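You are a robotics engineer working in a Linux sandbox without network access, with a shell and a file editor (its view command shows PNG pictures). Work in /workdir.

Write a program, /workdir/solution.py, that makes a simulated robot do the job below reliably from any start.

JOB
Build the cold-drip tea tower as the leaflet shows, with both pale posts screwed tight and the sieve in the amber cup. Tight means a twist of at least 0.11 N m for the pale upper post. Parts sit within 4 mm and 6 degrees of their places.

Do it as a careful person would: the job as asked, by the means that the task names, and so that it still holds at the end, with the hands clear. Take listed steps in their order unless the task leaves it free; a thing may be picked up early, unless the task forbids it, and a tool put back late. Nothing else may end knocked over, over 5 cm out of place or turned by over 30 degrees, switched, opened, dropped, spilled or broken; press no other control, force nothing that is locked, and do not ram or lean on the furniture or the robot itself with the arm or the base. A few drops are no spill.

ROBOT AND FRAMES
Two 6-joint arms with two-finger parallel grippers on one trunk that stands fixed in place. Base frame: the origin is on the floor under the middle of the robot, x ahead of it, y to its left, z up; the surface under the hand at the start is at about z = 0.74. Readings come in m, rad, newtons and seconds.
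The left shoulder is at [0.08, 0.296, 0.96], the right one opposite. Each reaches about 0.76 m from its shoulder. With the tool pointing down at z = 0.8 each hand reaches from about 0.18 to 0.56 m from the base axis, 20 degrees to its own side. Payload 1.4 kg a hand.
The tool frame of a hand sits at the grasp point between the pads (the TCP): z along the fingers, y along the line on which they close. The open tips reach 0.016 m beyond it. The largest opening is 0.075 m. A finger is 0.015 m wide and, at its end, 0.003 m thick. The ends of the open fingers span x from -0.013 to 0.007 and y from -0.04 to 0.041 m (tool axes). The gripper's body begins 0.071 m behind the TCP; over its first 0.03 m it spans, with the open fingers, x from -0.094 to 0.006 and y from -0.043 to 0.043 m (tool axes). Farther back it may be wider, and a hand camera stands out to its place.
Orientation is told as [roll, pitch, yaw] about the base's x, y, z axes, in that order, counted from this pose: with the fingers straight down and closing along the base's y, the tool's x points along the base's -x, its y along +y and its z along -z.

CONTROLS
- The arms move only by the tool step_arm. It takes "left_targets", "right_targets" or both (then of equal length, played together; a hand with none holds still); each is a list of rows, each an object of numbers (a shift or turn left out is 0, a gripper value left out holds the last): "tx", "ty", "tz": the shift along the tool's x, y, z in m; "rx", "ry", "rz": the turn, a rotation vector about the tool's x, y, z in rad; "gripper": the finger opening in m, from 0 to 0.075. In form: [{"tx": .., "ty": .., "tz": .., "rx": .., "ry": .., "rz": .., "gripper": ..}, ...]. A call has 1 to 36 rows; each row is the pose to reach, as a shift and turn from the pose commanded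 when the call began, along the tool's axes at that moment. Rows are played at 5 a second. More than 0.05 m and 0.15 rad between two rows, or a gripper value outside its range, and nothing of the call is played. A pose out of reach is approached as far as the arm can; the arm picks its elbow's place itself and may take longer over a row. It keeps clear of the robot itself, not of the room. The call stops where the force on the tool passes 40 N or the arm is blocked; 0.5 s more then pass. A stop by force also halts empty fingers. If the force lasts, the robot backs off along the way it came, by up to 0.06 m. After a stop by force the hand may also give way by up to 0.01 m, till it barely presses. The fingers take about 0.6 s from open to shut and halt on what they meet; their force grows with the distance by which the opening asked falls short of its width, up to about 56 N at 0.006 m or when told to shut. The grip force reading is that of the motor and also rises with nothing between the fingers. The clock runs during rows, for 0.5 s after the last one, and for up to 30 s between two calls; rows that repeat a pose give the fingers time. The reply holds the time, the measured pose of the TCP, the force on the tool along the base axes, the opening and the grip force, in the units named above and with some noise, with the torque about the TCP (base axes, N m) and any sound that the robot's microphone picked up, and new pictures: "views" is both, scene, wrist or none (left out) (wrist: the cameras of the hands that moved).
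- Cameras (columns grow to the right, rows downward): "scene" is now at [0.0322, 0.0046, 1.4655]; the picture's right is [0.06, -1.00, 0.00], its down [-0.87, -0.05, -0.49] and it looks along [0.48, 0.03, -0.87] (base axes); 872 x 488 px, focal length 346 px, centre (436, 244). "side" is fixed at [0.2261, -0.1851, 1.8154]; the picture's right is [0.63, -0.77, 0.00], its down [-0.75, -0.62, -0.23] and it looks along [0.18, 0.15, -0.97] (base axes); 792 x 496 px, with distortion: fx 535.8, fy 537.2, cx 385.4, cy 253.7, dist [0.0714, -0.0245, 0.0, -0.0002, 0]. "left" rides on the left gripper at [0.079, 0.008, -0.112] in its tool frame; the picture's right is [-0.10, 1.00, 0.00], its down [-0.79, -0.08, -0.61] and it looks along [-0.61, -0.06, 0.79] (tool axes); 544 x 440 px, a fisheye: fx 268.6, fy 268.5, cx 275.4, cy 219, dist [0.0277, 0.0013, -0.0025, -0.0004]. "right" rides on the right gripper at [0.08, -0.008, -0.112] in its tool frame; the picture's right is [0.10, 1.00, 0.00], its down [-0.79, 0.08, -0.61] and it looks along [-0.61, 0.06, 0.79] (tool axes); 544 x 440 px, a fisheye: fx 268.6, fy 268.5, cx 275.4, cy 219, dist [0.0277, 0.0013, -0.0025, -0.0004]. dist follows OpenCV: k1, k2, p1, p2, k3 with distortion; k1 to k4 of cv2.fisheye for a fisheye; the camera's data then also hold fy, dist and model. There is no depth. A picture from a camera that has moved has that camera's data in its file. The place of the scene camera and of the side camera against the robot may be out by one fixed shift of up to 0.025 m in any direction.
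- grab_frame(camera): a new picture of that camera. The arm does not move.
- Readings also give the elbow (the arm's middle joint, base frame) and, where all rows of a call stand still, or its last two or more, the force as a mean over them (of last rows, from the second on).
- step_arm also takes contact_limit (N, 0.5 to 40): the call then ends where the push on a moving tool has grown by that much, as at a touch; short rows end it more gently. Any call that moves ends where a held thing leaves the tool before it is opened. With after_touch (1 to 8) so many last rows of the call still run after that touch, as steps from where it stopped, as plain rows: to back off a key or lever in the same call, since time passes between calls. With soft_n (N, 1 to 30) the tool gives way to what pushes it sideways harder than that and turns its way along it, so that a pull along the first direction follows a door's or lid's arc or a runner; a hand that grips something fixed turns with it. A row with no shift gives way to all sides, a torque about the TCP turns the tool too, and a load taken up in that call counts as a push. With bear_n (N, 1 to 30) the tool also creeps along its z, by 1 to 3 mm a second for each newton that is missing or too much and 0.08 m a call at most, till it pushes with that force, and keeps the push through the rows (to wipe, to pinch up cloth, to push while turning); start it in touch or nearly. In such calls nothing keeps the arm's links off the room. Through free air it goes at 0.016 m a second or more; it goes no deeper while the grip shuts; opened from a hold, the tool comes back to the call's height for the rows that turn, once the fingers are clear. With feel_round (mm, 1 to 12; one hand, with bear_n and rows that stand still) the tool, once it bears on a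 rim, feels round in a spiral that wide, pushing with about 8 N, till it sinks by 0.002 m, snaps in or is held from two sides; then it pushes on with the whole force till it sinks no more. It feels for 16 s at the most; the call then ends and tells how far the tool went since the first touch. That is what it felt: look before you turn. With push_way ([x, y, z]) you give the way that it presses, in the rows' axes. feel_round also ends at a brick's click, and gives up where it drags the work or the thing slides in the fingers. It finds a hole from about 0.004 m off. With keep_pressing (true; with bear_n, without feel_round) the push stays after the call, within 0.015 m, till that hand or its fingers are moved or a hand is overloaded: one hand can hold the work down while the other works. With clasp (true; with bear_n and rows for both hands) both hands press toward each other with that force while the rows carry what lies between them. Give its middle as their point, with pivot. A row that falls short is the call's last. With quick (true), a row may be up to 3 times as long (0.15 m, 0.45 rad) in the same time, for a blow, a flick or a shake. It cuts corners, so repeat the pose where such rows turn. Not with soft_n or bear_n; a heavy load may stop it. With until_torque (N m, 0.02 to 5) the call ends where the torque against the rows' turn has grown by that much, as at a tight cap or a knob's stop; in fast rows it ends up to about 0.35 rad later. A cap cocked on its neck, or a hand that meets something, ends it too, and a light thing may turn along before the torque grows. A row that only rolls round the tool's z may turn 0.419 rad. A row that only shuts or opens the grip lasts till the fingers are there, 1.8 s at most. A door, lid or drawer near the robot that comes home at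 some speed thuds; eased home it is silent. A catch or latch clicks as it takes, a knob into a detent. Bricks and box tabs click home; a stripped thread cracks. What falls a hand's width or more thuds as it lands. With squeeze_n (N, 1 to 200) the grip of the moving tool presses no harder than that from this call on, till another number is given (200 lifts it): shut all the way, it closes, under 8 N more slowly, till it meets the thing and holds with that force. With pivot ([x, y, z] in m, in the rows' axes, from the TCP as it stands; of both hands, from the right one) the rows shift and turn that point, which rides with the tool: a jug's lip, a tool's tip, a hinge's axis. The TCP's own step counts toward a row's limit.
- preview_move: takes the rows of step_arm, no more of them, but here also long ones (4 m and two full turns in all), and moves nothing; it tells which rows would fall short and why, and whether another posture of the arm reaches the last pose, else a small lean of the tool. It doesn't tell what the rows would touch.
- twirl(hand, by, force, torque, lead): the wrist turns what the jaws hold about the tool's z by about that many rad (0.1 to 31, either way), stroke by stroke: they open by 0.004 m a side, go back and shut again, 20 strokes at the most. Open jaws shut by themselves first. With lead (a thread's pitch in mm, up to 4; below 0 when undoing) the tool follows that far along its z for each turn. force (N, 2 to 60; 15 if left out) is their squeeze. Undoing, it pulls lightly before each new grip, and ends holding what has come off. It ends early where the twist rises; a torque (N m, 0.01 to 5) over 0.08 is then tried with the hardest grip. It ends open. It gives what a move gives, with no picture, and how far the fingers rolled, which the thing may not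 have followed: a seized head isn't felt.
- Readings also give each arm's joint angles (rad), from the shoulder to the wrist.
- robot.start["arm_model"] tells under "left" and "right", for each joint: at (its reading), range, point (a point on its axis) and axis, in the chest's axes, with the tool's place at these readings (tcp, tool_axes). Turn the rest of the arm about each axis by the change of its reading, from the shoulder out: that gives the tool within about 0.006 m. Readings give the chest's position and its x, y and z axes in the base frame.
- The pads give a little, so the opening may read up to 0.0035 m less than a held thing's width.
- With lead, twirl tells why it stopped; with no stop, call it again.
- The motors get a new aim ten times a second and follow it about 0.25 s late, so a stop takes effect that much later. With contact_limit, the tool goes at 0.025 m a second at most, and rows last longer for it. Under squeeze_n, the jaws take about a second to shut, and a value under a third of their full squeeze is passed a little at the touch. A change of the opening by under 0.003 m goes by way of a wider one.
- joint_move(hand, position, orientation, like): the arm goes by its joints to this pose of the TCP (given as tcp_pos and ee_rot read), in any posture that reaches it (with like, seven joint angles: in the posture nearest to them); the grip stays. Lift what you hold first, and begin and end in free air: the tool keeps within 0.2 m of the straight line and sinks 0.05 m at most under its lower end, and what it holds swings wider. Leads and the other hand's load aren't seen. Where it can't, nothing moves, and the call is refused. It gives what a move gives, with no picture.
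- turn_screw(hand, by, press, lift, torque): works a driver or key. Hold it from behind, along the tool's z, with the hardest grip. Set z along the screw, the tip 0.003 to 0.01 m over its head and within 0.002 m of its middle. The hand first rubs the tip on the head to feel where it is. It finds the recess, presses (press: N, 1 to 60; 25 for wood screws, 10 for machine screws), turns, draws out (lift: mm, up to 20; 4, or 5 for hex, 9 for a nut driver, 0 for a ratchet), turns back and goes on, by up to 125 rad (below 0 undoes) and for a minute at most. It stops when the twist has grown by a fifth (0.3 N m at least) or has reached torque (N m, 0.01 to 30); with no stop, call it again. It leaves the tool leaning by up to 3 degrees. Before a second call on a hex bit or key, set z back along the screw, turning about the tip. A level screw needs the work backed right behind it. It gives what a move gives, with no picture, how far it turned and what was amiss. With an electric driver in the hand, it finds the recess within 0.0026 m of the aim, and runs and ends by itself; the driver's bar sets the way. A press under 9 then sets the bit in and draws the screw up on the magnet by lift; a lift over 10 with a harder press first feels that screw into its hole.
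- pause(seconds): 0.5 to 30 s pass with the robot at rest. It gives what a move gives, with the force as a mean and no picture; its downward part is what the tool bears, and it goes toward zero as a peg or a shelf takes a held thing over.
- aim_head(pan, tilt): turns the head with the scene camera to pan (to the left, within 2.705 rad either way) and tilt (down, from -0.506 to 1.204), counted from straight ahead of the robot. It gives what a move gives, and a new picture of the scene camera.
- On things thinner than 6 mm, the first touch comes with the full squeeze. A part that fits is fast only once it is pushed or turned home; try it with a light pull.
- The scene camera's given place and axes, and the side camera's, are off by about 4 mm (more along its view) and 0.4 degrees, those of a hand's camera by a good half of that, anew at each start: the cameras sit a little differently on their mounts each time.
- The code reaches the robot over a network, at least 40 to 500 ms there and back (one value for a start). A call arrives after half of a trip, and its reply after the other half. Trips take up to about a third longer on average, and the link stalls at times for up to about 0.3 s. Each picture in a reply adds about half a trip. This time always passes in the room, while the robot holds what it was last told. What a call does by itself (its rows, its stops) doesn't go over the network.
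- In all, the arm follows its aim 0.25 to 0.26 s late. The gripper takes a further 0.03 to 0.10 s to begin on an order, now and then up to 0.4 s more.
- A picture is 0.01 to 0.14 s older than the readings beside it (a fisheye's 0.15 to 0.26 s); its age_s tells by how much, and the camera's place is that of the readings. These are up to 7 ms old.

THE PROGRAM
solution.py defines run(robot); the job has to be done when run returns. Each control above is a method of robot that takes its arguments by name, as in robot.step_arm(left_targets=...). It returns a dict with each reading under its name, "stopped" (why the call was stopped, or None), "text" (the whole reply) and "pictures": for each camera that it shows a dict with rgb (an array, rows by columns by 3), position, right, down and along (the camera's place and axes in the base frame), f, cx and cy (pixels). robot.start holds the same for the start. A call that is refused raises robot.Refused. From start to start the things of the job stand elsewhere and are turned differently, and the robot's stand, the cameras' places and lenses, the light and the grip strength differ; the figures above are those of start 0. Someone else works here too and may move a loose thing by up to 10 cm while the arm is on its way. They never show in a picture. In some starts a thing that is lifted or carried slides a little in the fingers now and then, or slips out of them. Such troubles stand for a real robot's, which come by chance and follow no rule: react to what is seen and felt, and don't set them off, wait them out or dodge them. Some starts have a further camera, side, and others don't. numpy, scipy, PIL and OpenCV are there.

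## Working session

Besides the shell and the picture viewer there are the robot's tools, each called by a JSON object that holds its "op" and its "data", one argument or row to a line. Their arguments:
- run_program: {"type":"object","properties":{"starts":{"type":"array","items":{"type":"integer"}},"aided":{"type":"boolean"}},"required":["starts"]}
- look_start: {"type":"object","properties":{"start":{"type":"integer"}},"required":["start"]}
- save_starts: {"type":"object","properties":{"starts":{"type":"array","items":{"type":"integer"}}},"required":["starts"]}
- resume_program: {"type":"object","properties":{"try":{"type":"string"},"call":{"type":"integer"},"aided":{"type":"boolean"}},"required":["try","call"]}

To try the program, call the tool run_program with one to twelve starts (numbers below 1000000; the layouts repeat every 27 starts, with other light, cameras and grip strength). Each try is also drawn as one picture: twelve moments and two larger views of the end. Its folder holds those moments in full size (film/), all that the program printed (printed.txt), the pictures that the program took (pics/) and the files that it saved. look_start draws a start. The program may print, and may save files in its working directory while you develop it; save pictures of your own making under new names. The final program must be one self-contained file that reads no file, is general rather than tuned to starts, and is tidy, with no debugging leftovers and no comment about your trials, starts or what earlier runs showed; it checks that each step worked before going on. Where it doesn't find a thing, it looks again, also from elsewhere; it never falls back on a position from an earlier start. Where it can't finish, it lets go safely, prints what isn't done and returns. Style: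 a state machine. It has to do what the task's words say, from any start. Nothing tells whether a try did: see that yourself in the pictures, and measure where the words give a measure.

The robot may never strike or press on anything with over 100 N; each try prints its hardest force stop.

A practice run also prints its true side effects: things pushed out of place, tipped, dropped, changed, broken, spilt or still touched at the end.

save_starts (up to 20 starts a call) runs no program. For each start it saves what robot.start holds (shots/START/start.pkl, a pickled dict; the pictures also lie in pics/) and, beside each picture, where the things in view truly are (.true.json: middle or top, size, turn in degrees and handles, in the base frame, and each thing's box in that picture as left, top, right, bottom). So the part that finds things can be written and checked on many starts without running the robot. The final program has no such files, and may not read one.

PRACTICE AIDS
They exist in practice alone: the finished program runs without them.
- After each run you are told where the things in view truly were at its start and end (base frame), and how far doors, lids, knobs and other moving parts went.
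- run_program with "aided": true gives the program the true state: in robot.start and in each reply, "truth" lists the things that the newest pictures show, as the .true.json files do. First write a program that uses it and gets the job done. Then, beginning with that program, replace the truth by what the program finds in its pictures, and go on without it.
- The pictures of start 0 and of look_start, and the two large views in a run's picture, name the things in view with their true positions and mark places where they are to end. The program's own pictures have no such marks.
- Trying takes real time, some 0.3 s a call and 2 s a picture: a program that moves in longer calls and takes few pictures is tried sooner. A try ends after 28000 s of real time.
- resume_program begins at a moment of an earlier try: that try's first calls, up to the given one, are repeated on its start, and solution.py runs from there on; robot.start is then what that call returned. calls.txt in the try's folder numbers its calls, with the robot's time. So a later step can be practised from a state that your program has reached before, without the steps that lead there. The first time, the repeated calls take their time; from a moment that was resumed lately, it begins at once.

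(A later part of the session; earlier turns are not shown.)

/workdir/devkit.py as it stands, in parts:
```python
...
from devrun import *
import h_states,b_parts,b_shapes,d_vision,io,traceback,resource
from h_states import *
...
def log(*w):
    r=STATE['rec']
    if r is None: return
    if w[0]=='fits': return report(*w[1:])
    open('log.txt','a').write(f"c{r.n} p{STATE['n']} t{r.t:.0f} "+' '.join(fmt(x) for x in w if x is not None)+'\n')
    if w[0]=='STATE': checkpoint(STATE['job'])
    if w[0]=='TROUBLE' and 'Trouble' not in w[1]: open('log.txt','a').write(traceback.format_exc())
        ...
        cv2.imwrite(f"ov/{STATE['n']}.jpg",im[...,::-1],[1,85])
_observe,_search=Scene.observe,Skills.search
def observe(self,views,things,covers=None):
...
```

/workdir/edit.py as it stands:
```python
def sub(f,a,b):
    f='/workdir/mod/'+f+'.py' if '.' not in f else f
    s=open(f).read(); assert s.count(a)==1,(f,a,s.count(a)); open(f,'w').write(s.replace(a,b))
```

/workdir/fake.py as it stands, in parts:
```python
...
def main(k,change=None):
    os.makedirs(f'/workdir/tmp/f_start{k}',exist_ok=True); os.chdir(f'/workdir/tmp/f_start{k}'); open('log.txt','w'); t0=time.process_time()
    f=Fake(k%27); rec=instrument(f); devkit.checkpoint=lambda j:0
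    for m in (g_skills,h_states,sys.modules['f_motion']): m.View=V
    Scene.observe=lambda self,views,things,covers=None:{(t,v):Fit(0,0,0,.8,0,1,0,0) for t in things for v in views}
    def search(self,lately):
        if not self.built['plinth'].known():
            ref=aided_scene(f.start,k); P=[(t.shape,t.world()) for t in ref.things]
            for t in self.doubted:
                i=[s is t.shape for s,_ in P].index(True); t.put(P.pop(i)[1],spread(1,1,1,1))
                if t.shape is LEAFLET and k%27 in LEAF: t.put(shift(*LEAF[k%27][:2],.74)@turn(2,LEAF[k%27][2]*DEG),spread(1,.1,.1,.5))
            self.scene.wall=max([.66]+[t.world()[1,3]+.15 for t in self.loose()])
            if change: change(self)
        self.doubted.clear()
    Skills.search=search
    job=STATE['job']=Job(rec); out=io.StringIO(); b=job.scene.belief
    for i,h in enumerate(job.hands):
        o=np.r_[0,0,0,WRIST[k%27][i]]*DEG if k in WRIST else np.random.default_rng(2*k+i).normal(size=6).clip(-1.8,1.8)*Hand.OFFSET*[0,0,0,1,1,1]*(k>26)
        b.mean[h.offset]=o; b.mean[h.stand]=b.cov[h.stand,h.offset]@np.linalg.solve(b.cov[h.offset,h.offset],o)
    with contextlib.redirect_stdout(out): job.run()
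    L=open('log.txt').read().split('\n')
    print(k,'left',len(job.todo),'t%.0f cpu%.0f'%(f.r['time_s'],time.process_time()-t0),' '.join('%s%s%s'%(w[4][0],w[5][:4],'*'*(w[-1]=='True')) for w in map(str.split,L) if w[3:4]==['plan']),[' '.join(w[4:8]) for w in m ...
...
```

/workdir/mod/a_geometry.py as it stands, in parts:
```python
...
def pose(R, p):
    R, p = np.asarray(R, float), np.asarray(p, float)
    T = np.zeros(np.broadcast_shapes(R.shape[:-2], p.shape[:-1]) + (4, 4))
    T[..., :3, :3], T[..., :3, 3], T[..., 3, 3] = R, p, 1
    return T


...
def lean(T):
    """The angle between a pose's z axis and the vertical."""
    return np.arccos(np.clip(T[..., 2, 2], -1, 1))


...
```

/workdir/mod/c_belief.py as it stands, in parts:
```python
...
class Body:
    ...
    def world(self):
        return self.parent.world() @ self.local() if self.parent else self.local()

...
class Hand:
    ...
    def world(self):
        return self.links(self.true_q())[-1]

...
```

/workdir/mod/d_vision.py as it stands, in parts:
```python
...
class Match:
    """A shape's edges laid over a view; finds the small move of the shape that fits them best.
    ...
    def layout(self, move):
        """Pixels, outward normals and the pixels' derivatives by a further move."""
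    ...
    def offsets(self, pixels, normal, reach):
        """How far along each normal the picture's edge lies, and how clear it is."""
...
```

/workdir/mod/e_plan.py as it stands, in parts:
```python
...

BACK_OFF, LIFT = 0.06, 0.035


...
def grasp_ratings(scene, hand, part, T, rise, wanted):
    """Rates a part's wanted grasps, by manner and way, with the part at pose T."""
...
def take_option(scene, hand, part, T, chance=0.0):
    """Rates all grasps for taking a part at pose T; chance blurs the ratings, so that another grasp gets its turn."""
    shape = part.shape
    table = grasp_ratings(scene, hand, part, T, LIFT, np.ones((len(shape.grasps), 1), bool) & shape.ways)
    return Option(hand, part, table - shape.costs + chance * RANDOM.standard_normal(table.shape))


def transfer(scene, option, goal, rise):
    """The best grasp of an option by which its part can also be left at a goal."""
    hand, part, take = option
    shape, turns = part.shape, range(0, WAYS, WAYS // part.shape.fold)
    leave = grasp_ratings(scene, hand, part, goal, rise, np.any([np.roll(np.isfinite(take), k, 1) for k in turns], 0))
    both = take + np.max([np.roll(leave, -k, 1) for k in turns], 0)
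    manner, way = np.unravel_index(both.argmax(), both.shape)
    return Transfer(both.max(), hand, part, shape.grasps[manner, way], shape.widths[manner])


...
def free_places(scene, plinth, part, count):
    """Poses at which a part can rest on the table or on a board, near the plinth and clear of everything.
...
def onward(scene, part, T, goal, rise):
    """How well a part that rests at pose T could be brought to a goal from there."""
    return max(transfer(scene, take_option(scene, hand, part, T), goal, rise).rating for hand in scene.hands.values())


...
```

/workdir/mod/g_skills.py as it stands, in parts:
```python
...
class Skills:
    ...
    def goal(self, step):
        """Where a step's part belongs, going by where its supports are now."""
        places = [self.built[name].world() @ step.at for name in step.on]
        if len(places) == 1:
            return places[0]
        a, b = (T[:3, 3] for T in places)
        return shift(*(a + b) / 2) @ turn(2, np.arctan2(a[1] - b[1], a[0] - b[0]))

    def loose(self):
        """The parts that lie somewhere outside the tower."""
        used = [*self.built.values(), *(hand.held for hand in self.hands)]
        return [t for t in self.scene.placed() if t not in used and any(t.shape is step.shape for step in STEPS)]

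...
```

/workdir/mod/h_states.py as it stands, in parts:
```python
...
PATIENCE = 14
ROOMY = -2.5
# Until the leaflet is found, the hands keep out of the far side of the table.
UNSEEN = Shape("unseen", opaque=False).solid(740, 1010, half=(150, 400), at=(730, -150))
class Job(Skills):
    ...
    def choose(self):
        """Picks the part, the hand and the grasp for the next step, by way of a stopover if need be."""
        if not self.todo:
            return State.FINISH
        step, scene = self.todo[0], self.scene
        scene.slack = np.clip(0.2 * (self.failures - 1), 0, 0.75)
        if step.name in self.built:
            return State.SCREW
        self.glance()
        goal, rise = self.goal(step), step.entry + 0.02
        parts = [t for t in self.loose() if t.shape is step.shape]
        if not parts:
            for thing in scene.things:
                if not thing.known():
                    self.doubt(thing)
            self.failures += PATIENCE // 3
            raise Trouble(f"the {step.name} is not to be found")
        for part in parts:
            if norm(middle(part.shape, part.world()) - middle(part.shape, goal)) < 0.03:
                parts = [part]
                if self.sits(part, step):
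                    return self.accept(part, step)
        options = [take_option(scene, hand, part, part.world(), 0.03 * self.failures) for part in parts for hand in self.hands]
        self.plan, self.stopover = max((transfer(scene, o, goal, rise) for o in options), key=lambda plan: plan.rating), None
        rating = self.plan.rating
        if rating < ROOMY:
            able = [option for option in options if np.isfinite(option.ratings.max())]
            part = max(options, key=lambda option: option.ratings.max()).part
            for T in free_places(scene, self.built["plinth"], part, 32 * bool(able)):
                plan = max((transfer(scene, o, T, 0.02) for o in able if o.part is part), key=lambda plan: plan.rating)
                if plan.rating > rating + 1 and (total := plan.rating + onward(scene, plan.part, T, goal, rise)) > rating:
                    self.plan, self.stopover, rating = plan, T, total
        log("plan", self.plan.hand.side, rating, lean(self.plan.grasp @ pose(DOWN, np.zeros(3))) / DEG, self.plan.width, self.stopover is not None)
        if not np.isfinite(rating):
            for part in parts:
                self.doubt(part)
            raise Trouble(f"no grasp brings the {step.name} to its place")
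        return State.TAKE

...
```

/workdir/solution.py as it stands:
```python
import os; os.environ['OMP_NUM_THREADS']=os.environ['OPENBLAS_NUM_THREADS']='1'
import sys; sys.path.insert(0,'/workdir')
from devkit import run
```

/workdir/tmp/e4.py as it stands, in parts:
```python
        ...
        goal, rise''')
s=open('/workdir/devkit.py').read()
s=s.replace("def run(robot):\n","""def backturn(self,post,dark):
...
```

```bash
cd /workdir; python3 - <<'E'
from edit import sub
sub('h_states','''        options = [take_option(scene, hand, part, part.world(), 0.03 * self.failures) for part in parts for hand in self.hands]
        self.plan, self.stopover = max((transfer(scene, o, goal, rise) for o in options), key=lambda plan: plan.rating), None
        rating = self.plan.rating
        if rating < ROOMY:
            able = [option for option in options if np.isfinite(option.ratings.max())]
            part = max(options, key=lambda option: option.ratings.max()).part
            for T in free_places(scene, self.built["plinth"], part, 32 * bool(able)):
                plan = max((transfer(scene, o, T, 0.02) for o in able if o.part is part), key=lambda plan: plan.rating)
                if plan.rating > rating + 1 and (total := plan.rating + onward(scene, plan.part, T, goal, rise)) > rating:
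                    self.plan, self.stopover, rating = plan, T, total
        log("plan", self.plan.hand.side, rating, lean(self.plan.grasp @ pose(DOWN, np.zeros(3))) / DEG, self.plan.width, self.stopover is not None)
        if not np.isfinite(rating):
''','''        options = [take_option(scene, hand, part, part.world(), 0.03 * self.failures)
                   for part in parts for hand in self.hands]
        self.plan, self.stopover = journey(scene, options, goal, step.entry + 0.02, self.built["plinth"])
        log("plan", self.plan.hand.side, self.plan.rating, lean(self.plan.grasp @ pose(DOWN, np.zeros(3))) / DEG, self.plan.width, self.stopover is not None)
        if not np.isfinite(self.plan.rating):
''')
sub('h_states','''        goal, rise = self.goal(step), step.entry + 0.02
        parts = [t for t in self.loose() if t.shape is step.shape]
''','''        goal, parts = self.goal(step), [t for t in self.loose() if t.shape is step.shape]
''')
sub('h_states','''ROOMY = -2.5
''','')
sub('e_plan','''BACK_OFF, LIFT = 0.06, 0.035
''','''# ---------------------------------------------------------------- choosing grasps, places and viewpoints

BACK_OFF, LIFT = 0.06, 0.035
ROOMY = -2.5
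''')
sub('e_plan','''def transfer(scene, option, goal, rise):
    """The best grasp of an option by which its part can also be left at a goal."""
    hand, part, take = option
    shape, turns = part.shape, range(0, WAYS, WAYS // part.shape.fold)
    leave = grasp_ratings(scene, hand, part, goal, rise, np.any([np.roll(np.isfinite(take), k, 1) for k in turns], 0))
    both = take + np.max([np.roll(leave, -k, 1) for k in turns], 0)
    manner, way = np.unravel_index(both.argmax(), both.shape)
    return Transfer(both.max(), hand, part, shape.grasps[manner, way], shape.widths[manner])
''','''def transfer(scene, options, goal, rise):
    """The best grasp of the options by which its part can also be left at a goal."""
    plans = []
    for hand, part, take in options:
        shape, turns = part.shape, range(0, WAYS, WAYS // part.shape.fold)
        wanted = np.any([np.roll(np.isfinite(take), k, 1) for k in turns], 0)
        leave = grasp_ratings(scene, hand, part, goal, rise, wanted)
        both = take + np.max([np.roll(leave, -k, 1) for k in turns], 0)
        manner, way = np.unravel_index(both.argmax(), both.shape)
        plans.append(Transfer(both.max(), hand, part, shape.grasps[manner, way], shape.widths[manner]))
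    return max(plans, key=lambda plan: plan.rating)
''')
sub('e_plan','''    return max(transfer(scene, take_option(scene, hand, part, T), goal, rise).rating for hand in scene.hands.values())
''','''    return transfer(scene, [take_option(scene, hand, part, T) for hand in scene.hands.values()], goal, rise).rating


def journey(scene, options, goal, rise, plinth):
    """The best first transfer of a part toward a goal, and the stopover at which it ends, if it needs one."""
    best, stopover = transfer(scene, options, goal, rise), None
    able = [option for option in options if np.isfinite(option.ratings.max())]
    if able and best.rating < ROOMY:
        part = max(able, key=lambda option: option.ratings.max()).part
        for T in free_places(scene, plinth, part, 32):
            plan = transfer(scene, [option for option in able if option.part is part], T, 0.02)
            if plan.rating > best.rating + 1:
                total = plan.rating + onward(scene, part, T, goal, rise)
                if total > best.rating:
                    best, stopover = plan._replace(rating=total), T
    return best, stopover
''')
sub('devkit.py','''_observe,_search=''','''FitX=collections.namedtuple('FitX',Fit._fields+('pixels','found')); _best=Match.best
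def best(self,cov):
    f=_best(self,cov)
    if sys._getframe(2).f_code.co_name in('judge','align','mount_fixture') or sys._getframe(3).f_code.co_name in('judge','align'): return f
    px,nm,_=self.layout(f.move); off,clear=self.offsets(px,nm,1.5); return FitX(*f,px,np.minimum(2*clear,1)*np.exp(-.5*(off/.7)**2))
Match.best=best
_observe,_search=''')
sub('fake.py','Fit(0,0,0,.8,0,1,0,0)','Fit(0,0,0,.8,0,1,0)')
E
python3 build.py; awk 'length>120{print NR": "$0}' built.py; sed -n '/def set_aside/,/def inspect/p' mod/h_states.py; (python3 fake.py 0 1 2 3 4 5 6 7 8 9 10 11 12 13 > tmp/s1.txt 2>&1 & python3 fake.py 14 15 16 17 18 19 20 21 22 23 24 25 26 > tmp/s2.txt 2>&1; wait); cat tmp/s1.txt tmp/s2.txt | cut -c1-260
```

```text
used once: survey
used once: choose
used once: deliver
used once: inspect
used once: screw
used once: give_up
long lines [] lines 2248
    def set_aside(self):
        """Puts the held part down where it can be taken in a better way."""
        hand, step, plinth = self.holder(), self.todo[0], self.built["plinth"]
        part, places = hand.held, [self.stopover] if self.stopover is not None else []
        self.stopover = None
        if not places or not np.isfinite(delivery(self.scene, hand, places[0], 0.02)[0]):
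            rated = [(delivery(self.scene, hand, T, 0.02)[0], T) for T in free_places(self.scene, plinth, part, 100)]
            rated = [(rating + max(onward(self.scene, part, T, self.goal(step), step.entry + 0.02), -9), T)
                     for rating, T in sorted(rated, key=lambda pair: -pair[0])[:12]]
            places = [T for rating, T in sorted(rated, key=lambda pair: -pair[0]) if np.isfinite(rating)]
        if not places:
            self.put_back(hand)
            self.doubt(part)
            raise Trouble(f"there is no other place for the {part.name}")
        self.eyes = self.place(hand, Step("stopover", part.shape, ("plinth",), inv(plinth.world()) @ places[0], 0.0))
        self.release(hand)
        return State.INSPECT

    def inspect(self):
0 left 0 t877 cpu23 r-0.4 l-0.4 l-0.5 l-0.7 l-0.4 l-0.5 l-0.7 r-0.6 l-1.9 r-0.5 l-0.6 ['left 0.507 90 60', 'right 0.364 90 75'] []
1 left 0 t873 cpu24 l-0.3 l-0.4 l-0.4 l-0.5 l-0.5 l-0.4 l-1.1 l-1.2 l-0.8 r-0.6 l-0.5 ['left 0.114 90 60', 'left 0.503 90 60'] []
2 left 0 t865 cpu25 r-0.4 l-0.4 l-0.4 l-0.4 l-0.4 l-0.4 r-0.6 r-0.6 l-0.5 l-0.4 l-0.4 ['left 0.48 90 45', 'left 0.502 90 45'] []
3 left 0 t828 cpu23 r-0.4 l-0.4 l-0.4 l-0.4 l-0.4 l-0.4 r-0.6 r-0.4 l-0.4 r-0.4 l-0.5 ['left 0.503 90 45', 'right 0.701 135 30'] []
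4 left 0 t853 cpu25 r-0.3 l-0.4 l-0.4 l-0.4 l-0.4 l-0.4 r-0.6 r-0.4 l-0.9 r-0.4 r-0.5 ['left 0.492 90 45', 'left 0.476 90 30'] []
5 left 0 t825 cpu25 r-0.4 l-0.4 l-0.4 l-0.4 l-0.4 l-0.4 r-0.6 r-0.4 l-0.5 l-0.4 r-0.4 ['right 0.492 90 60', 'left 0.605 180 15'] []
6 left 0 t857 cpu23 l-0.3 l-0.4 l-0.4 l-0.4 l-0.4 l-0.4 l-0.6 l-0.4 l-0.7 r-0.4 r-0.5 ['right 0.492 90 60', 'left 0.505 90 60'] []
7 left 0 t815 cpu23 l-0.4 l-0.5 l-0.5 l-0.4 l-0.4 l-0.4 l-0.9 l-0.4 l-0.6 r-0.9 l-0.7 ['left 0.835 180 0', 'left 0.843 180 0'] []
8 left 0 t859 cpu24 l-0.4 l-0.4 l-0.5 l-0.5 l-0.4 l-0.6 r-0.6 r-0.5 l-0.7 r-0.4 l-0.7 ['left 0.5 90 60', 'right 0.23 90 60'] []
9 left 0 t844 cpu21 r-0.3 l-0.4 l-0.4 l-0.5 l-0.4 l-0.4 l-0.6 r-0.6 l-0.7 r-0.4 r-0.4 ['left 0.505 90 60', 'left 0.503 90 60'] []
10 left 0 t855 cpu17 r-0.4 l-0.4 l-0.5 l-0.5 l-0.4 l-0.8 r-0.6 r-0.4 l-1.2 r-1.0 r-0.7 ['left 0.499 90 60', 'right 0.481 90 60'] []
11 left 0 t843 cpu22 r-0.4 l-0.4 l-0.4 r-0.9 l-0.5 l-0.4 l-0.6 r-0.4 l-2.3 r-0.4 r-0.6 ['right 0.75 135 60', 'left 0.503 90 60'] []
12 left 0 t901 cpu21 r-0.4 l-0.4 l-0.4 l-0.4 l-0.4 l-0.4 l-1.1 r-0.8 l-1.0 r-0.4 l-0.4 ['left 0.501 90 45', 'left -0.183 45 60'] []
13 left 0 t866 cpu21 l-0.4 l-0.4 l-0.4 l-0.4 l-0.4 l-0.4 l-0.7 l-0.5 l-0.6 l-0.4 l-0.4 ['left 0.476 90 45', 'left 0.503 90 45'] []
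14 left 0 t835 cpu23 l-0.3 l-0.4 l-0.4 l-0.4 l-0.4 l-0.4 r-0.6 r-0.4 l-0.8 r-0.7 r-0.6 ['left 0.504 90 45', 'left 0.877 225 0'] []
15 left 0 t908 cpu29 r-0.4 l-0.4 l-0.4 l-0.4 l-0.5 l-0.4 r-0.6 r-0.4 l-2.6* l-0.5 l-1.9 r-0.5 ['right 0.489 90 45', 'left 0.501 90 45'] []
16 left 0 t849 cpu26 r-0.4 l-0.4 l-0.4 l-0.4 l-0.4 l-0.4 r-0.6 r-0.9 l-0.8 r-0.4 r-0.5 ['right 0.5 90 45', 'left 0.553 180 15'] []
17 left 0 t838 cpu24 r-0.4 l-0.4 l-0.4 l-0.4 l-0.4 l-0.4 l-0.6 r-0.4 r-0.5 r-0.4 r-0.5 ['right 0.724 135 60', 'left 0.502 90 60'] []
18 left 0 t857 cpu22 r-0.4 l-0.4 l-0.4 l-0.4 l-0.4 l-0.4 l-0.7 r-0.4 l-0.7 r-0.4 r-0.6 ['left 0.449 90 45', 'right 0.0789 90 30'] []
19 left 0 t878 cpu24 l-0.3 l-0.4 l-0.4 l-0.5 l-0.4 l-0.4 l-0.5 l-1.6 l-0.6 l-0.4 l-0.7 ['left 0.334 90 45', 'left 0.505 90 60'] []
20 left 0 t850 cpu21 l-0.4 l-0.4 l-0.5 l-0.6 l-0.5 l-0.6 r-0.6 r-0.6 l-1.9 r-0.5 r-0.7 ['left 0.461 90 60', 'right 0.161 90 60'] []
21 left 0 t877 cpu27 l-0.4 l-0.4 l-0.4 l-0.4 l-0.4 l-0.4 l-1.4 l-0.4 l-0.7 r-0.4 l-1.3 ['left 0.501 90 45', 'right 0.488 90 60'] []
22 left 0 t913 cpu23 r-0.6 l-0.4 l-0.4 l-0.4 l-0.4 l-0.4 r-0.6 r-0.4 l-0.6 r-0.4 r-0.6 ['left 0.499 90 45', 'left -0.211 45 45'] []
23 left 0 t844 cpu21 r-0.3 l-0.4 l-0.4 l-0.4 l-0.4 l-0.4 l-2.0 r-0.4 l-0.5 r-0.5 r-0.4 ['left 0.427 90 45', 'left 0.504 90 45'] []
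24 left 0 t862 cpu20 l-0.3 l-0.4 l-0.4 l-0.4 l-0.4 l-0.4 r-0.6 r-0.4 l-0.7 r-0.8 l-0.5 ['left 0.479 90 45', 'left 0.504 90 45'] []
25 left 0 t867 cpu24 l-0.3 l-0.4 l-0.4 l-0.4 l-0.4 l-0.4 r-0.7 l-0.4 l-0.6 l-0.4 l-0.5 ['left 0.468 90 45', 'left 0.505 90 45'] []
26 left 0 t797 cpu23 r-0.7 l-0.4 l-0.4 l-0.4 l-0.4 l-0.4 r-0.6 r-0.4 l-1.0 r-0.4 r-0.4 ['left 0.94 225 0', 'left 0.62 180 15'] []
```

```bash
cd /workdir; python3 - <<'E'
from edit import sub
sub('a_geometry','''import itertools

import cv2
''','''import itertools
import os

# The matrices are small, so that further threads would only slow them down.
os.environ["OMP_NUM_THREADS"] = os.environ["OPENBLAS_NUM_THREADS"] = "1"

import cv2
''')
sub('a_geometry','''from scipy.spatial.transform import Rotation
''','''from scipy.spatial.transform import Rotation

cv2.setNumThreads(1)
''')
E
python3 build.py solution.py; cp -r mod mod_run029; python3 -c "
import solution; print('ok')"; head -30 solution.py
```

```text
used once: survey
used once: choose
used once: deliver
used once: inspect
used once: screw
used once: give_up
long lines [] lines 2254
ok
"""Builds the cold-drip tea tower with both arms.

The program knows the shapes of the parts. It finds them in the pictures by colour and outline, and keeps one joint
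estimate of all things, cameras and arm errors, which every new picture corrects. One hand carries a part while the
other watches from the side. The state machine is the class Job at the end of the file.
"""
import collections
import contextlib
import enum
import functools
import itertools
import os

# The matrices are small, so that further threads would only slow them down.
os.environ["OMP_NUM_THREADS"] = os.environ["OPENBLAS_NUM_THREADS"] = "1"

import cv2
import numpy as np
from scipy.spatial import ConvexHull
from scipy.spatial.distance import cdist
from scipy.spatial.transform import Rotation

cv2.setNumThreads(1)

# ---------------------------------------------------------------- poses and kinematics

TABLE = 0.74
MM, DEG = 0.001, np.pi / 180
SIDE = {"left": 1.0, "right": -1.0}
DOWN = np.diag([-1.0, 1.0, -1.0])
```

{"op": "run_program", "data": {
  "starts": [622,655,688,716,747,771]
}}

```text
start 622: the program ran to its end; ended at 1761 s after 903 calls; force stops 0; side effects: none; picture: runs/029_start622/film.png
truly, at the start (base frame, m): tower plinth middle [0.556, 0.113, 0.755], turned 23.0 degrees; dark lower post middle [0.515, 0.492, 0.811], turned -103.0 degrees; dark lower post middle [0.501, 0.434, 0.811], turned -103.0 degrees; wooden yoke middle [0.324, 0.177, 0.746], turned 88.0 degrees; wooden yoke middle [0.431, 0.421, 0.754], turned 78.0 degrees; glass beaker middle [0.33, 0.045, 0.769], turned 70.0 degrees; amber brewing cup middle [0.64, -0.079, 0.77], turned -12.0 degrees; steel sieve middle [0.444, -0.245, 0.773], turned 74.0 degrees; blue water flask middle [0.522, -0.327, 0.776], turned -167.0 degrees; wooden flask lid middle [0.335, -0.125, 0.754], turned 73.0 degrees; pale upper post middle [0.485, 0.366, 0.795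], turned 77.0 degrees; pale upper post middle [0.472, 0.307, 0.795], turned 77.0 degrees; glassware board middle [0.466, -0.158, 0.75], turned -90.0 degrees; post board middle [0.43, 0.414, 0.753], turned -103.0 degrees
truly, at the end (base frame, m): tower plinth middle [0.519, 0.197, 0.755], turned -5.0 degrees; dark lower post middle [0.581, 0.192, 0.81], turned -97.0 degrees; dark lower post middle [0.457, 0.203, 0.81], turned -97.0 degrees; wooden yoke middle [0.519, 0.198, 0.942], turned 175.0 degrees; wooden yoke middle [0.518, 0.198, 0.852], turned -5.0 degrees; glass beaker middle [0.518, 0.198, 0.795], turned 130.0 degrees; amber brewing cup middle [0.519, 0.197, 0.866], turned -106.0 degrees; steel sieve middle [0.519, 0.197, 0.887], turned 71.0 degrees; blue water flask middle [0.52, 0.198, 0.961], turned -151.0 degrees; wooden flask lid middle [0.521, 0.198, 1.005], turned 110.0 degrees; pale upper post middle [0.581, 0.192, 0.905], turned -8.0 degrees; pale upper post middle [0.457, 0.203, 0.905], turned 71.0 degrees; post board middle [0.43, 0.414, 0.753], turned -103.0 degrees; glassware board middle [0.466, -0.158, 0.75], turned -90.0 degrees
trouble: not where it was: plinth
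trouble: not where it was: plinth
done: beaker
done: first dark post
done: second dark post
done: lower yoke
done: first pale post
done: second pale post
done: amber cup
done: sieve
done: upper yoke
done: blue flask
done: lid

start 655: the program ran to its end; ended at 1372 s after 678 calls; force stops 0; side effects: none; picture: runs/029_start655/film.png
truly, at the start (base frame, m): tower plinth middle [0.278, 0.173, 0.755], turned 85.0 degrees; dark lower post middle [0.425, 0.527, 0.811], turned -100.0 degrees; dark lower post middle [0.415, 0.468, 0.811], turned -100.0 degrees; wooden yoke middle [0.593, 0.459, 0.746], turned -85.0 degrees; wooden yoke middle [0.351, 0.479, 0.754], turned -100.0 degrees; glass beaker middle [0.497, 0.13, 0.769], turned 69.0 degrees; amber brewing cup middle [0.246, -0.034, 0.77], turned -159.0 degrees; steel sieve middle [0.347, 0.005, 0.773], turned 67.0 degrees; blue water flask middle [0.454, -0.313, 0.768], turned -4.0 degrees; wooden flask lid middle [0.223, -0.209, 0.754], turned -165.0 degrees; pale upper post middle [0.402, 0.399, 0.795], turned 80.0 degrees; pale upper post middle [0.392, 0.34, 0.795], turned 80.0 degrees; glassware board middle [0.372, -0.103, 0.75], turned -92.0 degrees; post board middle [0.344, 0.445, 0.753], turned -100.0 degrees; tower leaflet middle [0.676, 0.003, 0.873], turned -86.0 degrees
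truly, at the end (base frame, m): tower plinth middle [0.278, 0.173, 0.755], turned 85.0 degrees; dark lower post middle [0.283, 0.235, 0.81], turned 172.0 degrees; dark lower post middle [0.272, 0.111, 0.81], turned 173.0 degrees; wooden yoke middle [0.278, 0.172, 0.942], turned -96.0 degrees; wooden yoke middle [0.278, 0.173, 0.852], turned -95.0 degrees; glass beaker middle [0.276, 0.174, 0.795], turned -117.0 degrees; amber brewing cup middle [0.278, 0.173, 0.866], turned -170.0 degrees; steel sieve middle [0.279, 0.174, 0.887], turned 161.0 degrees; blue water flask middle [0.278, 0.172, 0.961], turned 167.0 degrees; wooden flask lid middle [0.278, 0.173, 1.005], turned -91.0 degrees; pale upper post middle [0.272, 0.111, 0.905], turned -19.0 degrees; pale upper post middle [0.283, 0.235, 0.905], turned 84.0 degrees; post board middle [0.344, 0.445, 0.753], turned -100.0 degrees
done: beaker
done: first dark post
done: second dark post
done: lower yoke
done: first pale post
done: second pale post
done: amber cup
done: sieve
done: upper yoke
trouble: a move was cut short (left hand out of reach, approached as far as the arm can)
trouble: a move was cut short (left hand out of reach, approached as far as the arm can)
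trouble: a move was cut short (left hand out of reach, approached as far as the arm can)
trouble: a move was cut short (left hand out of reach, approached as far as the arm can)
done: blue flask
done: lid

start 688: the program ran to its end; ended at 1312 s after 643 calls; force stops 0; side effects: none; picture: runs/029_start688/film.png
truly, at the start (base frame, m): tower plinth middle [0.493, 0.188, 0.755], turned -13.0 degrees; dark lower post middle [0.481, 0.527, 0.811], turned -90.0 degrees; dark lower post middle [0.481, 0.467, 0.811], turned -90.0 degrees; wooden yoke middle [0.354, 0.397, 0.754], turned -90.0 degrees; wooden yoke middle [0.535, 0.683, 0.746], turned -179.0 degrees; glass beaker middle [0.47, -0.088, 0.777], turned 84.0 degrees; amber brewing cup middle [0.341, 0.084, 0.77], turned -150.0 degrees; steel sieve middle [0.276, 0.227, 0.765], turned 10.0 degrees; blue water flask middle [0.277, -0.027, 0.776], turned -66.0 degrees; wooden flask lid middle [0.348, -0.2, 0.762], turned -20.0 degrees; pale upper post middle [0.481, 0.397, 0.795], turned 90.0 degrees; pale upper post middle [0.481, 0.337, 0.795], turned 90.0 degrees; post board middle [0.416, 0.432, 0.753], turned -90.0 degrees; glassware board middle [0.408, -0.113, 0.75], turned -86.0 degrees
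truly, at the end (base frame, m): tower plinth middle [0.493, 0.188, 0.755], turned -14.0 degrees; dark lower post middle [0.433, 0.202, 0.81], turned 164.0 degrees; dark lower post middle [0.553, 0.173, 0.81], turned -105.0 degrees; wooden yoke middle [0.493, 0.187, 0.852], turned -13.0 degrees; wooden yoke middle [0.493, 0.187, 0.942], turned 167.0 degrees; glass beaker middle [0.493, 0.188, 0.795], turned 105.0 degrees; amber brewing cup middle [0.492, 0.188, 0.866], turned -114.0 degrees; steel sieve middle [0.491, 0.188, 0.887], turned 90.0 degrees; blue water flask middle [0.493, 0.187, 0.961], turned 35.0 degrees; wooden flask lid middle [0.494, 0.187, 1.005], turned 37.0 degrees; pale upper post middle [0.553, 0.173, 0.905], turned 109.0 degrees; pale upper post middle [0.433, 0.202, 0.905], turned 57.0 degrees; post board middle [0.416, 0.432, 0.753], turned -90.0 degrees
done: beaker
done: first dark post
done: second dark post
done: lower yoke
done: first pale post
done: second pale post
done: amber cup
done: sieve
done: upper yoke
done: blue flask
done: lid

start 716: the program ran to its end; ended at 1217 s after 617 calls; force stops 0; side effects: none; picture: runs/029_start716/film.png
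truly, at the start (base frame, m): tower plinth middle [0.347, 0.115, 0.755], turned 2.0 degrees; dark lower post middle [0.466, 0.449, 0.811], turned -100.0 degrees; dark lower post middle [0.455, 0.39, 0.811], turned -100.0 degrees; wooden yoke middle [0.657, 0.198, 0.746], turned -104.0 degrees; wooden yoke middle [0.391, 0.401, 0.754], turned -100.0 degrees; glass beaker middle [0.287, -0.02, 0.769], turned 41.0 degrees; amber brewing cup middle [0.568, 0.022, 0.77], turned 44.0 degrees; steel sieve middle [0.485, -0.371, 0.765], turned -150.0 degrees; blue water flask middle [0.402, -0.42, 0.769], turned 1.0 degrees; wooden flask lid middle [0.542, -0.115, 0.756], turned 102.0 degrees; pale upper post middle [0.443, 0.321, 0.795], turned 80.0 degrees; pale upper post middle [0.433, 0.262, 0.795], turned 80.0 degrees; glassware board middle [0.416, -0.208, 0.75], turned -90.0 degrees; post board middle [0.385, 0.367, 0.753], turned -100.0 degrees
truly, at the end (base frame, m): tower plinth middle [0.347, 0.115, 0.755], turned 2.0 degrees; dark lower post middle [0.409, 0.117, 0.81], turned 179.0 degrees; dark lower post middle [0.285, 0.113, 0.81], turned 180.0 degrees; wooden yoke middle [0.347, 0.115, 0.942], turned -179.0 degrees; wooden yoke middle [0.347, 0.115, 0.852], turned 2.0 degrees; glass beaker middle [0.349, 0.114, 0.795], turned -153.0 degrees; amber brewing cup middle [0.347, 0.116, 0.866], turned -50.0 degrees; steel sieve middle [0.347, 0.117, 0.887], turned -12.0 degrees; blue water flask middle [0.348, 0.115, 0.961], turned 113.0 degrees; wooden flask lid middle [0.348, 0.115, 1.005], turned 140.0 degrees; pale upper post middle [0.285, 0.113, 0.905], turned 47.0 degrees; pale upper post middle [0.409, 0.117, 0.905], turned 90.0 degrees; post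 board middle [0.385, 0.367, 0.753], turned -100.0 degrees; glassware board middle [0.416, -0.208, 0.75], turned -90.0 degrees
done: beaker
done: first dark post
done: second dark post
trouble: not where it was: yoke
done: lower yoke
done: first pale post
done: second pale post
done: amber cup
done: sieve
done: upper yoke
done: blue flask
done: lid

start 747: the program ran to its end; ended at 1152 s after 648 calls; force stops 0; side effects: none; picture: runs/029_start747/film.png
truly, at the start (base frame, m): tower plinth middle [0.388, -0.063, 0.755], turned 168.0 degrees; dark lower post middle [0.531, 0.327, 0.811], turned -90.0 degrees; dark lower post middle [0.531, 0.267, 0.811], turned -90.0 degrees; wooden yoke middle [0.328, 0.262, 0.746], turned 102.0 degrees; wooden yoke middle [0.463, 0.191, 0.754], turned 93.0 degrees; glass beaker middle [0.595, -0.454, 0.769], turned -174.0 degrees; amber brewing cup middle [0.675, 0.098, 0.77], turned 113.0 degrees; steel sieve middle [0.558, -0.071, 0.765], turned -21.0 degrees; blue water flask middle [0.463, -0.337, 0.784], turned 108.0 degrees; wooden flask lid middle [0.638, -0.303, 0.754], turned -44.0 degrees; pale upper post middle [0.531, 0.197, 0.795], turned 90.0 degrees; pale upper post middle [0.531, 0.137, 0.795], turned 90.0 degrees; glassware board middle [0.414, -0.315, 0.75], turned -77.0 degrees; post board middle [0.466, 0.232, 0.753], turned -90.0 degrees
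truly, at the end (base frame, m): tower plinth middle [0.388, -0.063, 0.755], turned 168.0 degrees; dark lower post middle [0.449, -0.076, 0.81], turned 166.0 degrees; dark lower post middle [0.328, -0.05, 0.81], turned 167.0 degrees; wooden yoke middle [0.388, -0.063, 0.942], turned -12.0 degrees; wooden yoke middle [0.388, -0.063, 0.852], turned -12.0 degrees; glass beaker middle [0.388, -0.062, 0.795], turned -92.0 degrees; amber brewing cup middle [0.387, -0.063, 0.866], turned 26.0 degrees; steel sieve middle [0.387, -0.062, 0.887], turned -9.0 degrees; blue water flask middle [0.389, -0.063, 0.961], turned -171.0 degrees; wooden flask lid middle [0.389, -0.063, 1.005], turned 28.0 degrees; pale upper post middle [0.328, -0.05, 0.905], turned 17.0 degrees; pale upper post middle [0.449, -0.076, 0.905], turned 31.0 degrees; glassware board middle [0.414, -0.315, 0.75], turned -77.0 degrees; post board middle [0.466, 0.232, 0.753], turned -90.0 degrees
done: beaker
done: first dark post
done: second dark post
done: lower yoke
done: first pale post
done: second pale post
done: amber cup
done: sieve
done: upper yoke
done: blue flask
done: lid

start 771: the program ran to its end; ended at 1462 s after 817 calls; force stops 0; side effects: none; picture: runs/029_start771/film.png
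truly, at the start (base frame, m): tower plinth middle [0.427, -0.036, 0.755], turned -67.0 degrees; dark lower post middle [0.431, 0.327, 0.811], turned -90.0 degrees; dark lower post middle [0.431, 0.267, 0.811], turned -90.0 degrees; wooden yoke middle [0.191, 0.177, 0.746], turned 108.0 degrees; wooden yoke middle [0.366, 0.267, 0.754], turned -90.0 degrees; glass beaker middle [0.262, -0.369, 0.777], turned -77.0 degrees; amber brewing cup middle [0.514, -0.232, 0.77], turned -125.0 degrees; steel sieve middle [0.523, -0.45, 0.765], turned 68.0 degrees; blue water flask middle [0.205, -0.115, 0.768], turned 86.0 degrees; wooden flask lid middle [0.367, -0.469, 0.756], turned -88.0 degrees; pale upper post middle [0.431, 0.197, 0.795], turned 90.0 degrees; pale upper post middle [0.431, 0.137, 0.795], turned 90.0 degrees; post board middle [0.366, 0.232, 0.753], turned -90.0 degrees; glassware board middle [0.308, -0.313, 0.75], turned -81.0 degrees; tower leaflet middle [0.687, -0.211, 0.873], turned -86.0 degrees
truly, at the end (base frame, m): tower plinth middle [0.427, -0.036, 0.755], turned -67.0 degrees; dark lower post middle [0.403, 0.022, 0.81], turned -159.0 degrees; dark lower post middle [0.451, -0.092, 0.81], turned -159.0 degrees; wooden yoke middle [0.427, -0.035, 0.942], turned -67.0 degrees; wooden yoke middle [0.427, -0.036, 0.852], turned -67.0 degrees; glass beaker middle [0.426, -0.034, 0.795], turned 164.0 degrees; amber brewing cup middle [0.427, -0.036, 0.866], turned -168.0 degrees; steel sieve middle [0.427, -0.036, 0.887], turned 102.0 degrees; blue water flask middle [0.427, -0.034, 0.961], turned -11.0 degrees; wooden flask lid middle [0.427, -0.034, 1.005], turned 24.0 degrees; pale upper post middle [0.403, 0.022, 0.905], turned 80.0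 degrees; pale upper post middle [0.451, -0.092, 0.905], turned 25.0 degrees; glassware board middle [0.308, -0.313, 0.75], turned -81.0 degrees; post board middle [0.366, 0.232, 0.753], turned -90.0 degrees
done: beaker
done: first dark post
done: second dark post
done: lower yoke
done: first pale post
done: second pale post
done: amber cup
done: sieve
done: upper yoke
trouble: the hand met something on its way to the blue flask
done: blue flask
done: lid
```

```bash
cd /workdir; ls; wc -l solution.py mod/*.py; diff -rq mod mod_run029; ls -d */ | head -50
```

```text
__pycache__
an1.py
an10.py
an11.py
an12.py
an13.py
an14.py
an15.py
an16.py
an17.py
an18.py
an19.py
an2.py
an20.py
an21.py
an22.py
an23.py
an24.py
an25.py
an26.py
an27.py
an28.py
an29.py
an3.py
an30.py
an31.py
an32.py
an33.py
an34.py
an35.py
an36.py
an37.py
an38.py
an39.py
an4.py
an5.py
an6.py
an7.py
an8.py
an9.py
build.py
built.py
crop.py
dev.py
devkit.py
devrun.py
dims.json
edit.py
exp1.py
exp2.py
exp3.py
exp4.py
exp5.py
exp6.py
exp7.py
exp8.py
fake.py
fing.py
fing2.py
inject.json
kin0.py
leaflets.py
lie.py
meas.py
meas0.py
mod
mod_0720
mod_1230
mod_1310
mod_2030
mod_run021
mod_run025
mod_run027
mod_run029
mont.py
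old
ov.py
pics
replay.py
runs
shots
showp.py
shw.py
solution.py
src
start0
stub.py
sv.py
synth.py
tab.py
tmp
  2254 solution.py
   165 mod/a_geometry.py
   193 mod/b_parts.py
   188 mod/b_shapes.py
   191 mod/c_belief.py
   265 mod/d_search.py
   257 mod/d_vision.py
    78 mod/dims.py
   321 mod/e_plan.py
   123 mod/f_motion.py
   366 mod/g_skills.py
   202 mod/h_states.py
  4603 total
__pycache__/
mod/
mod_0720/
mod_1230/
mod_1310/
mod_2030/
mod_run021/
mod_run025/
mod_run027/
mod_run029/
old/
pics/
runs/
shots/
src/
start0/
tmp/
```

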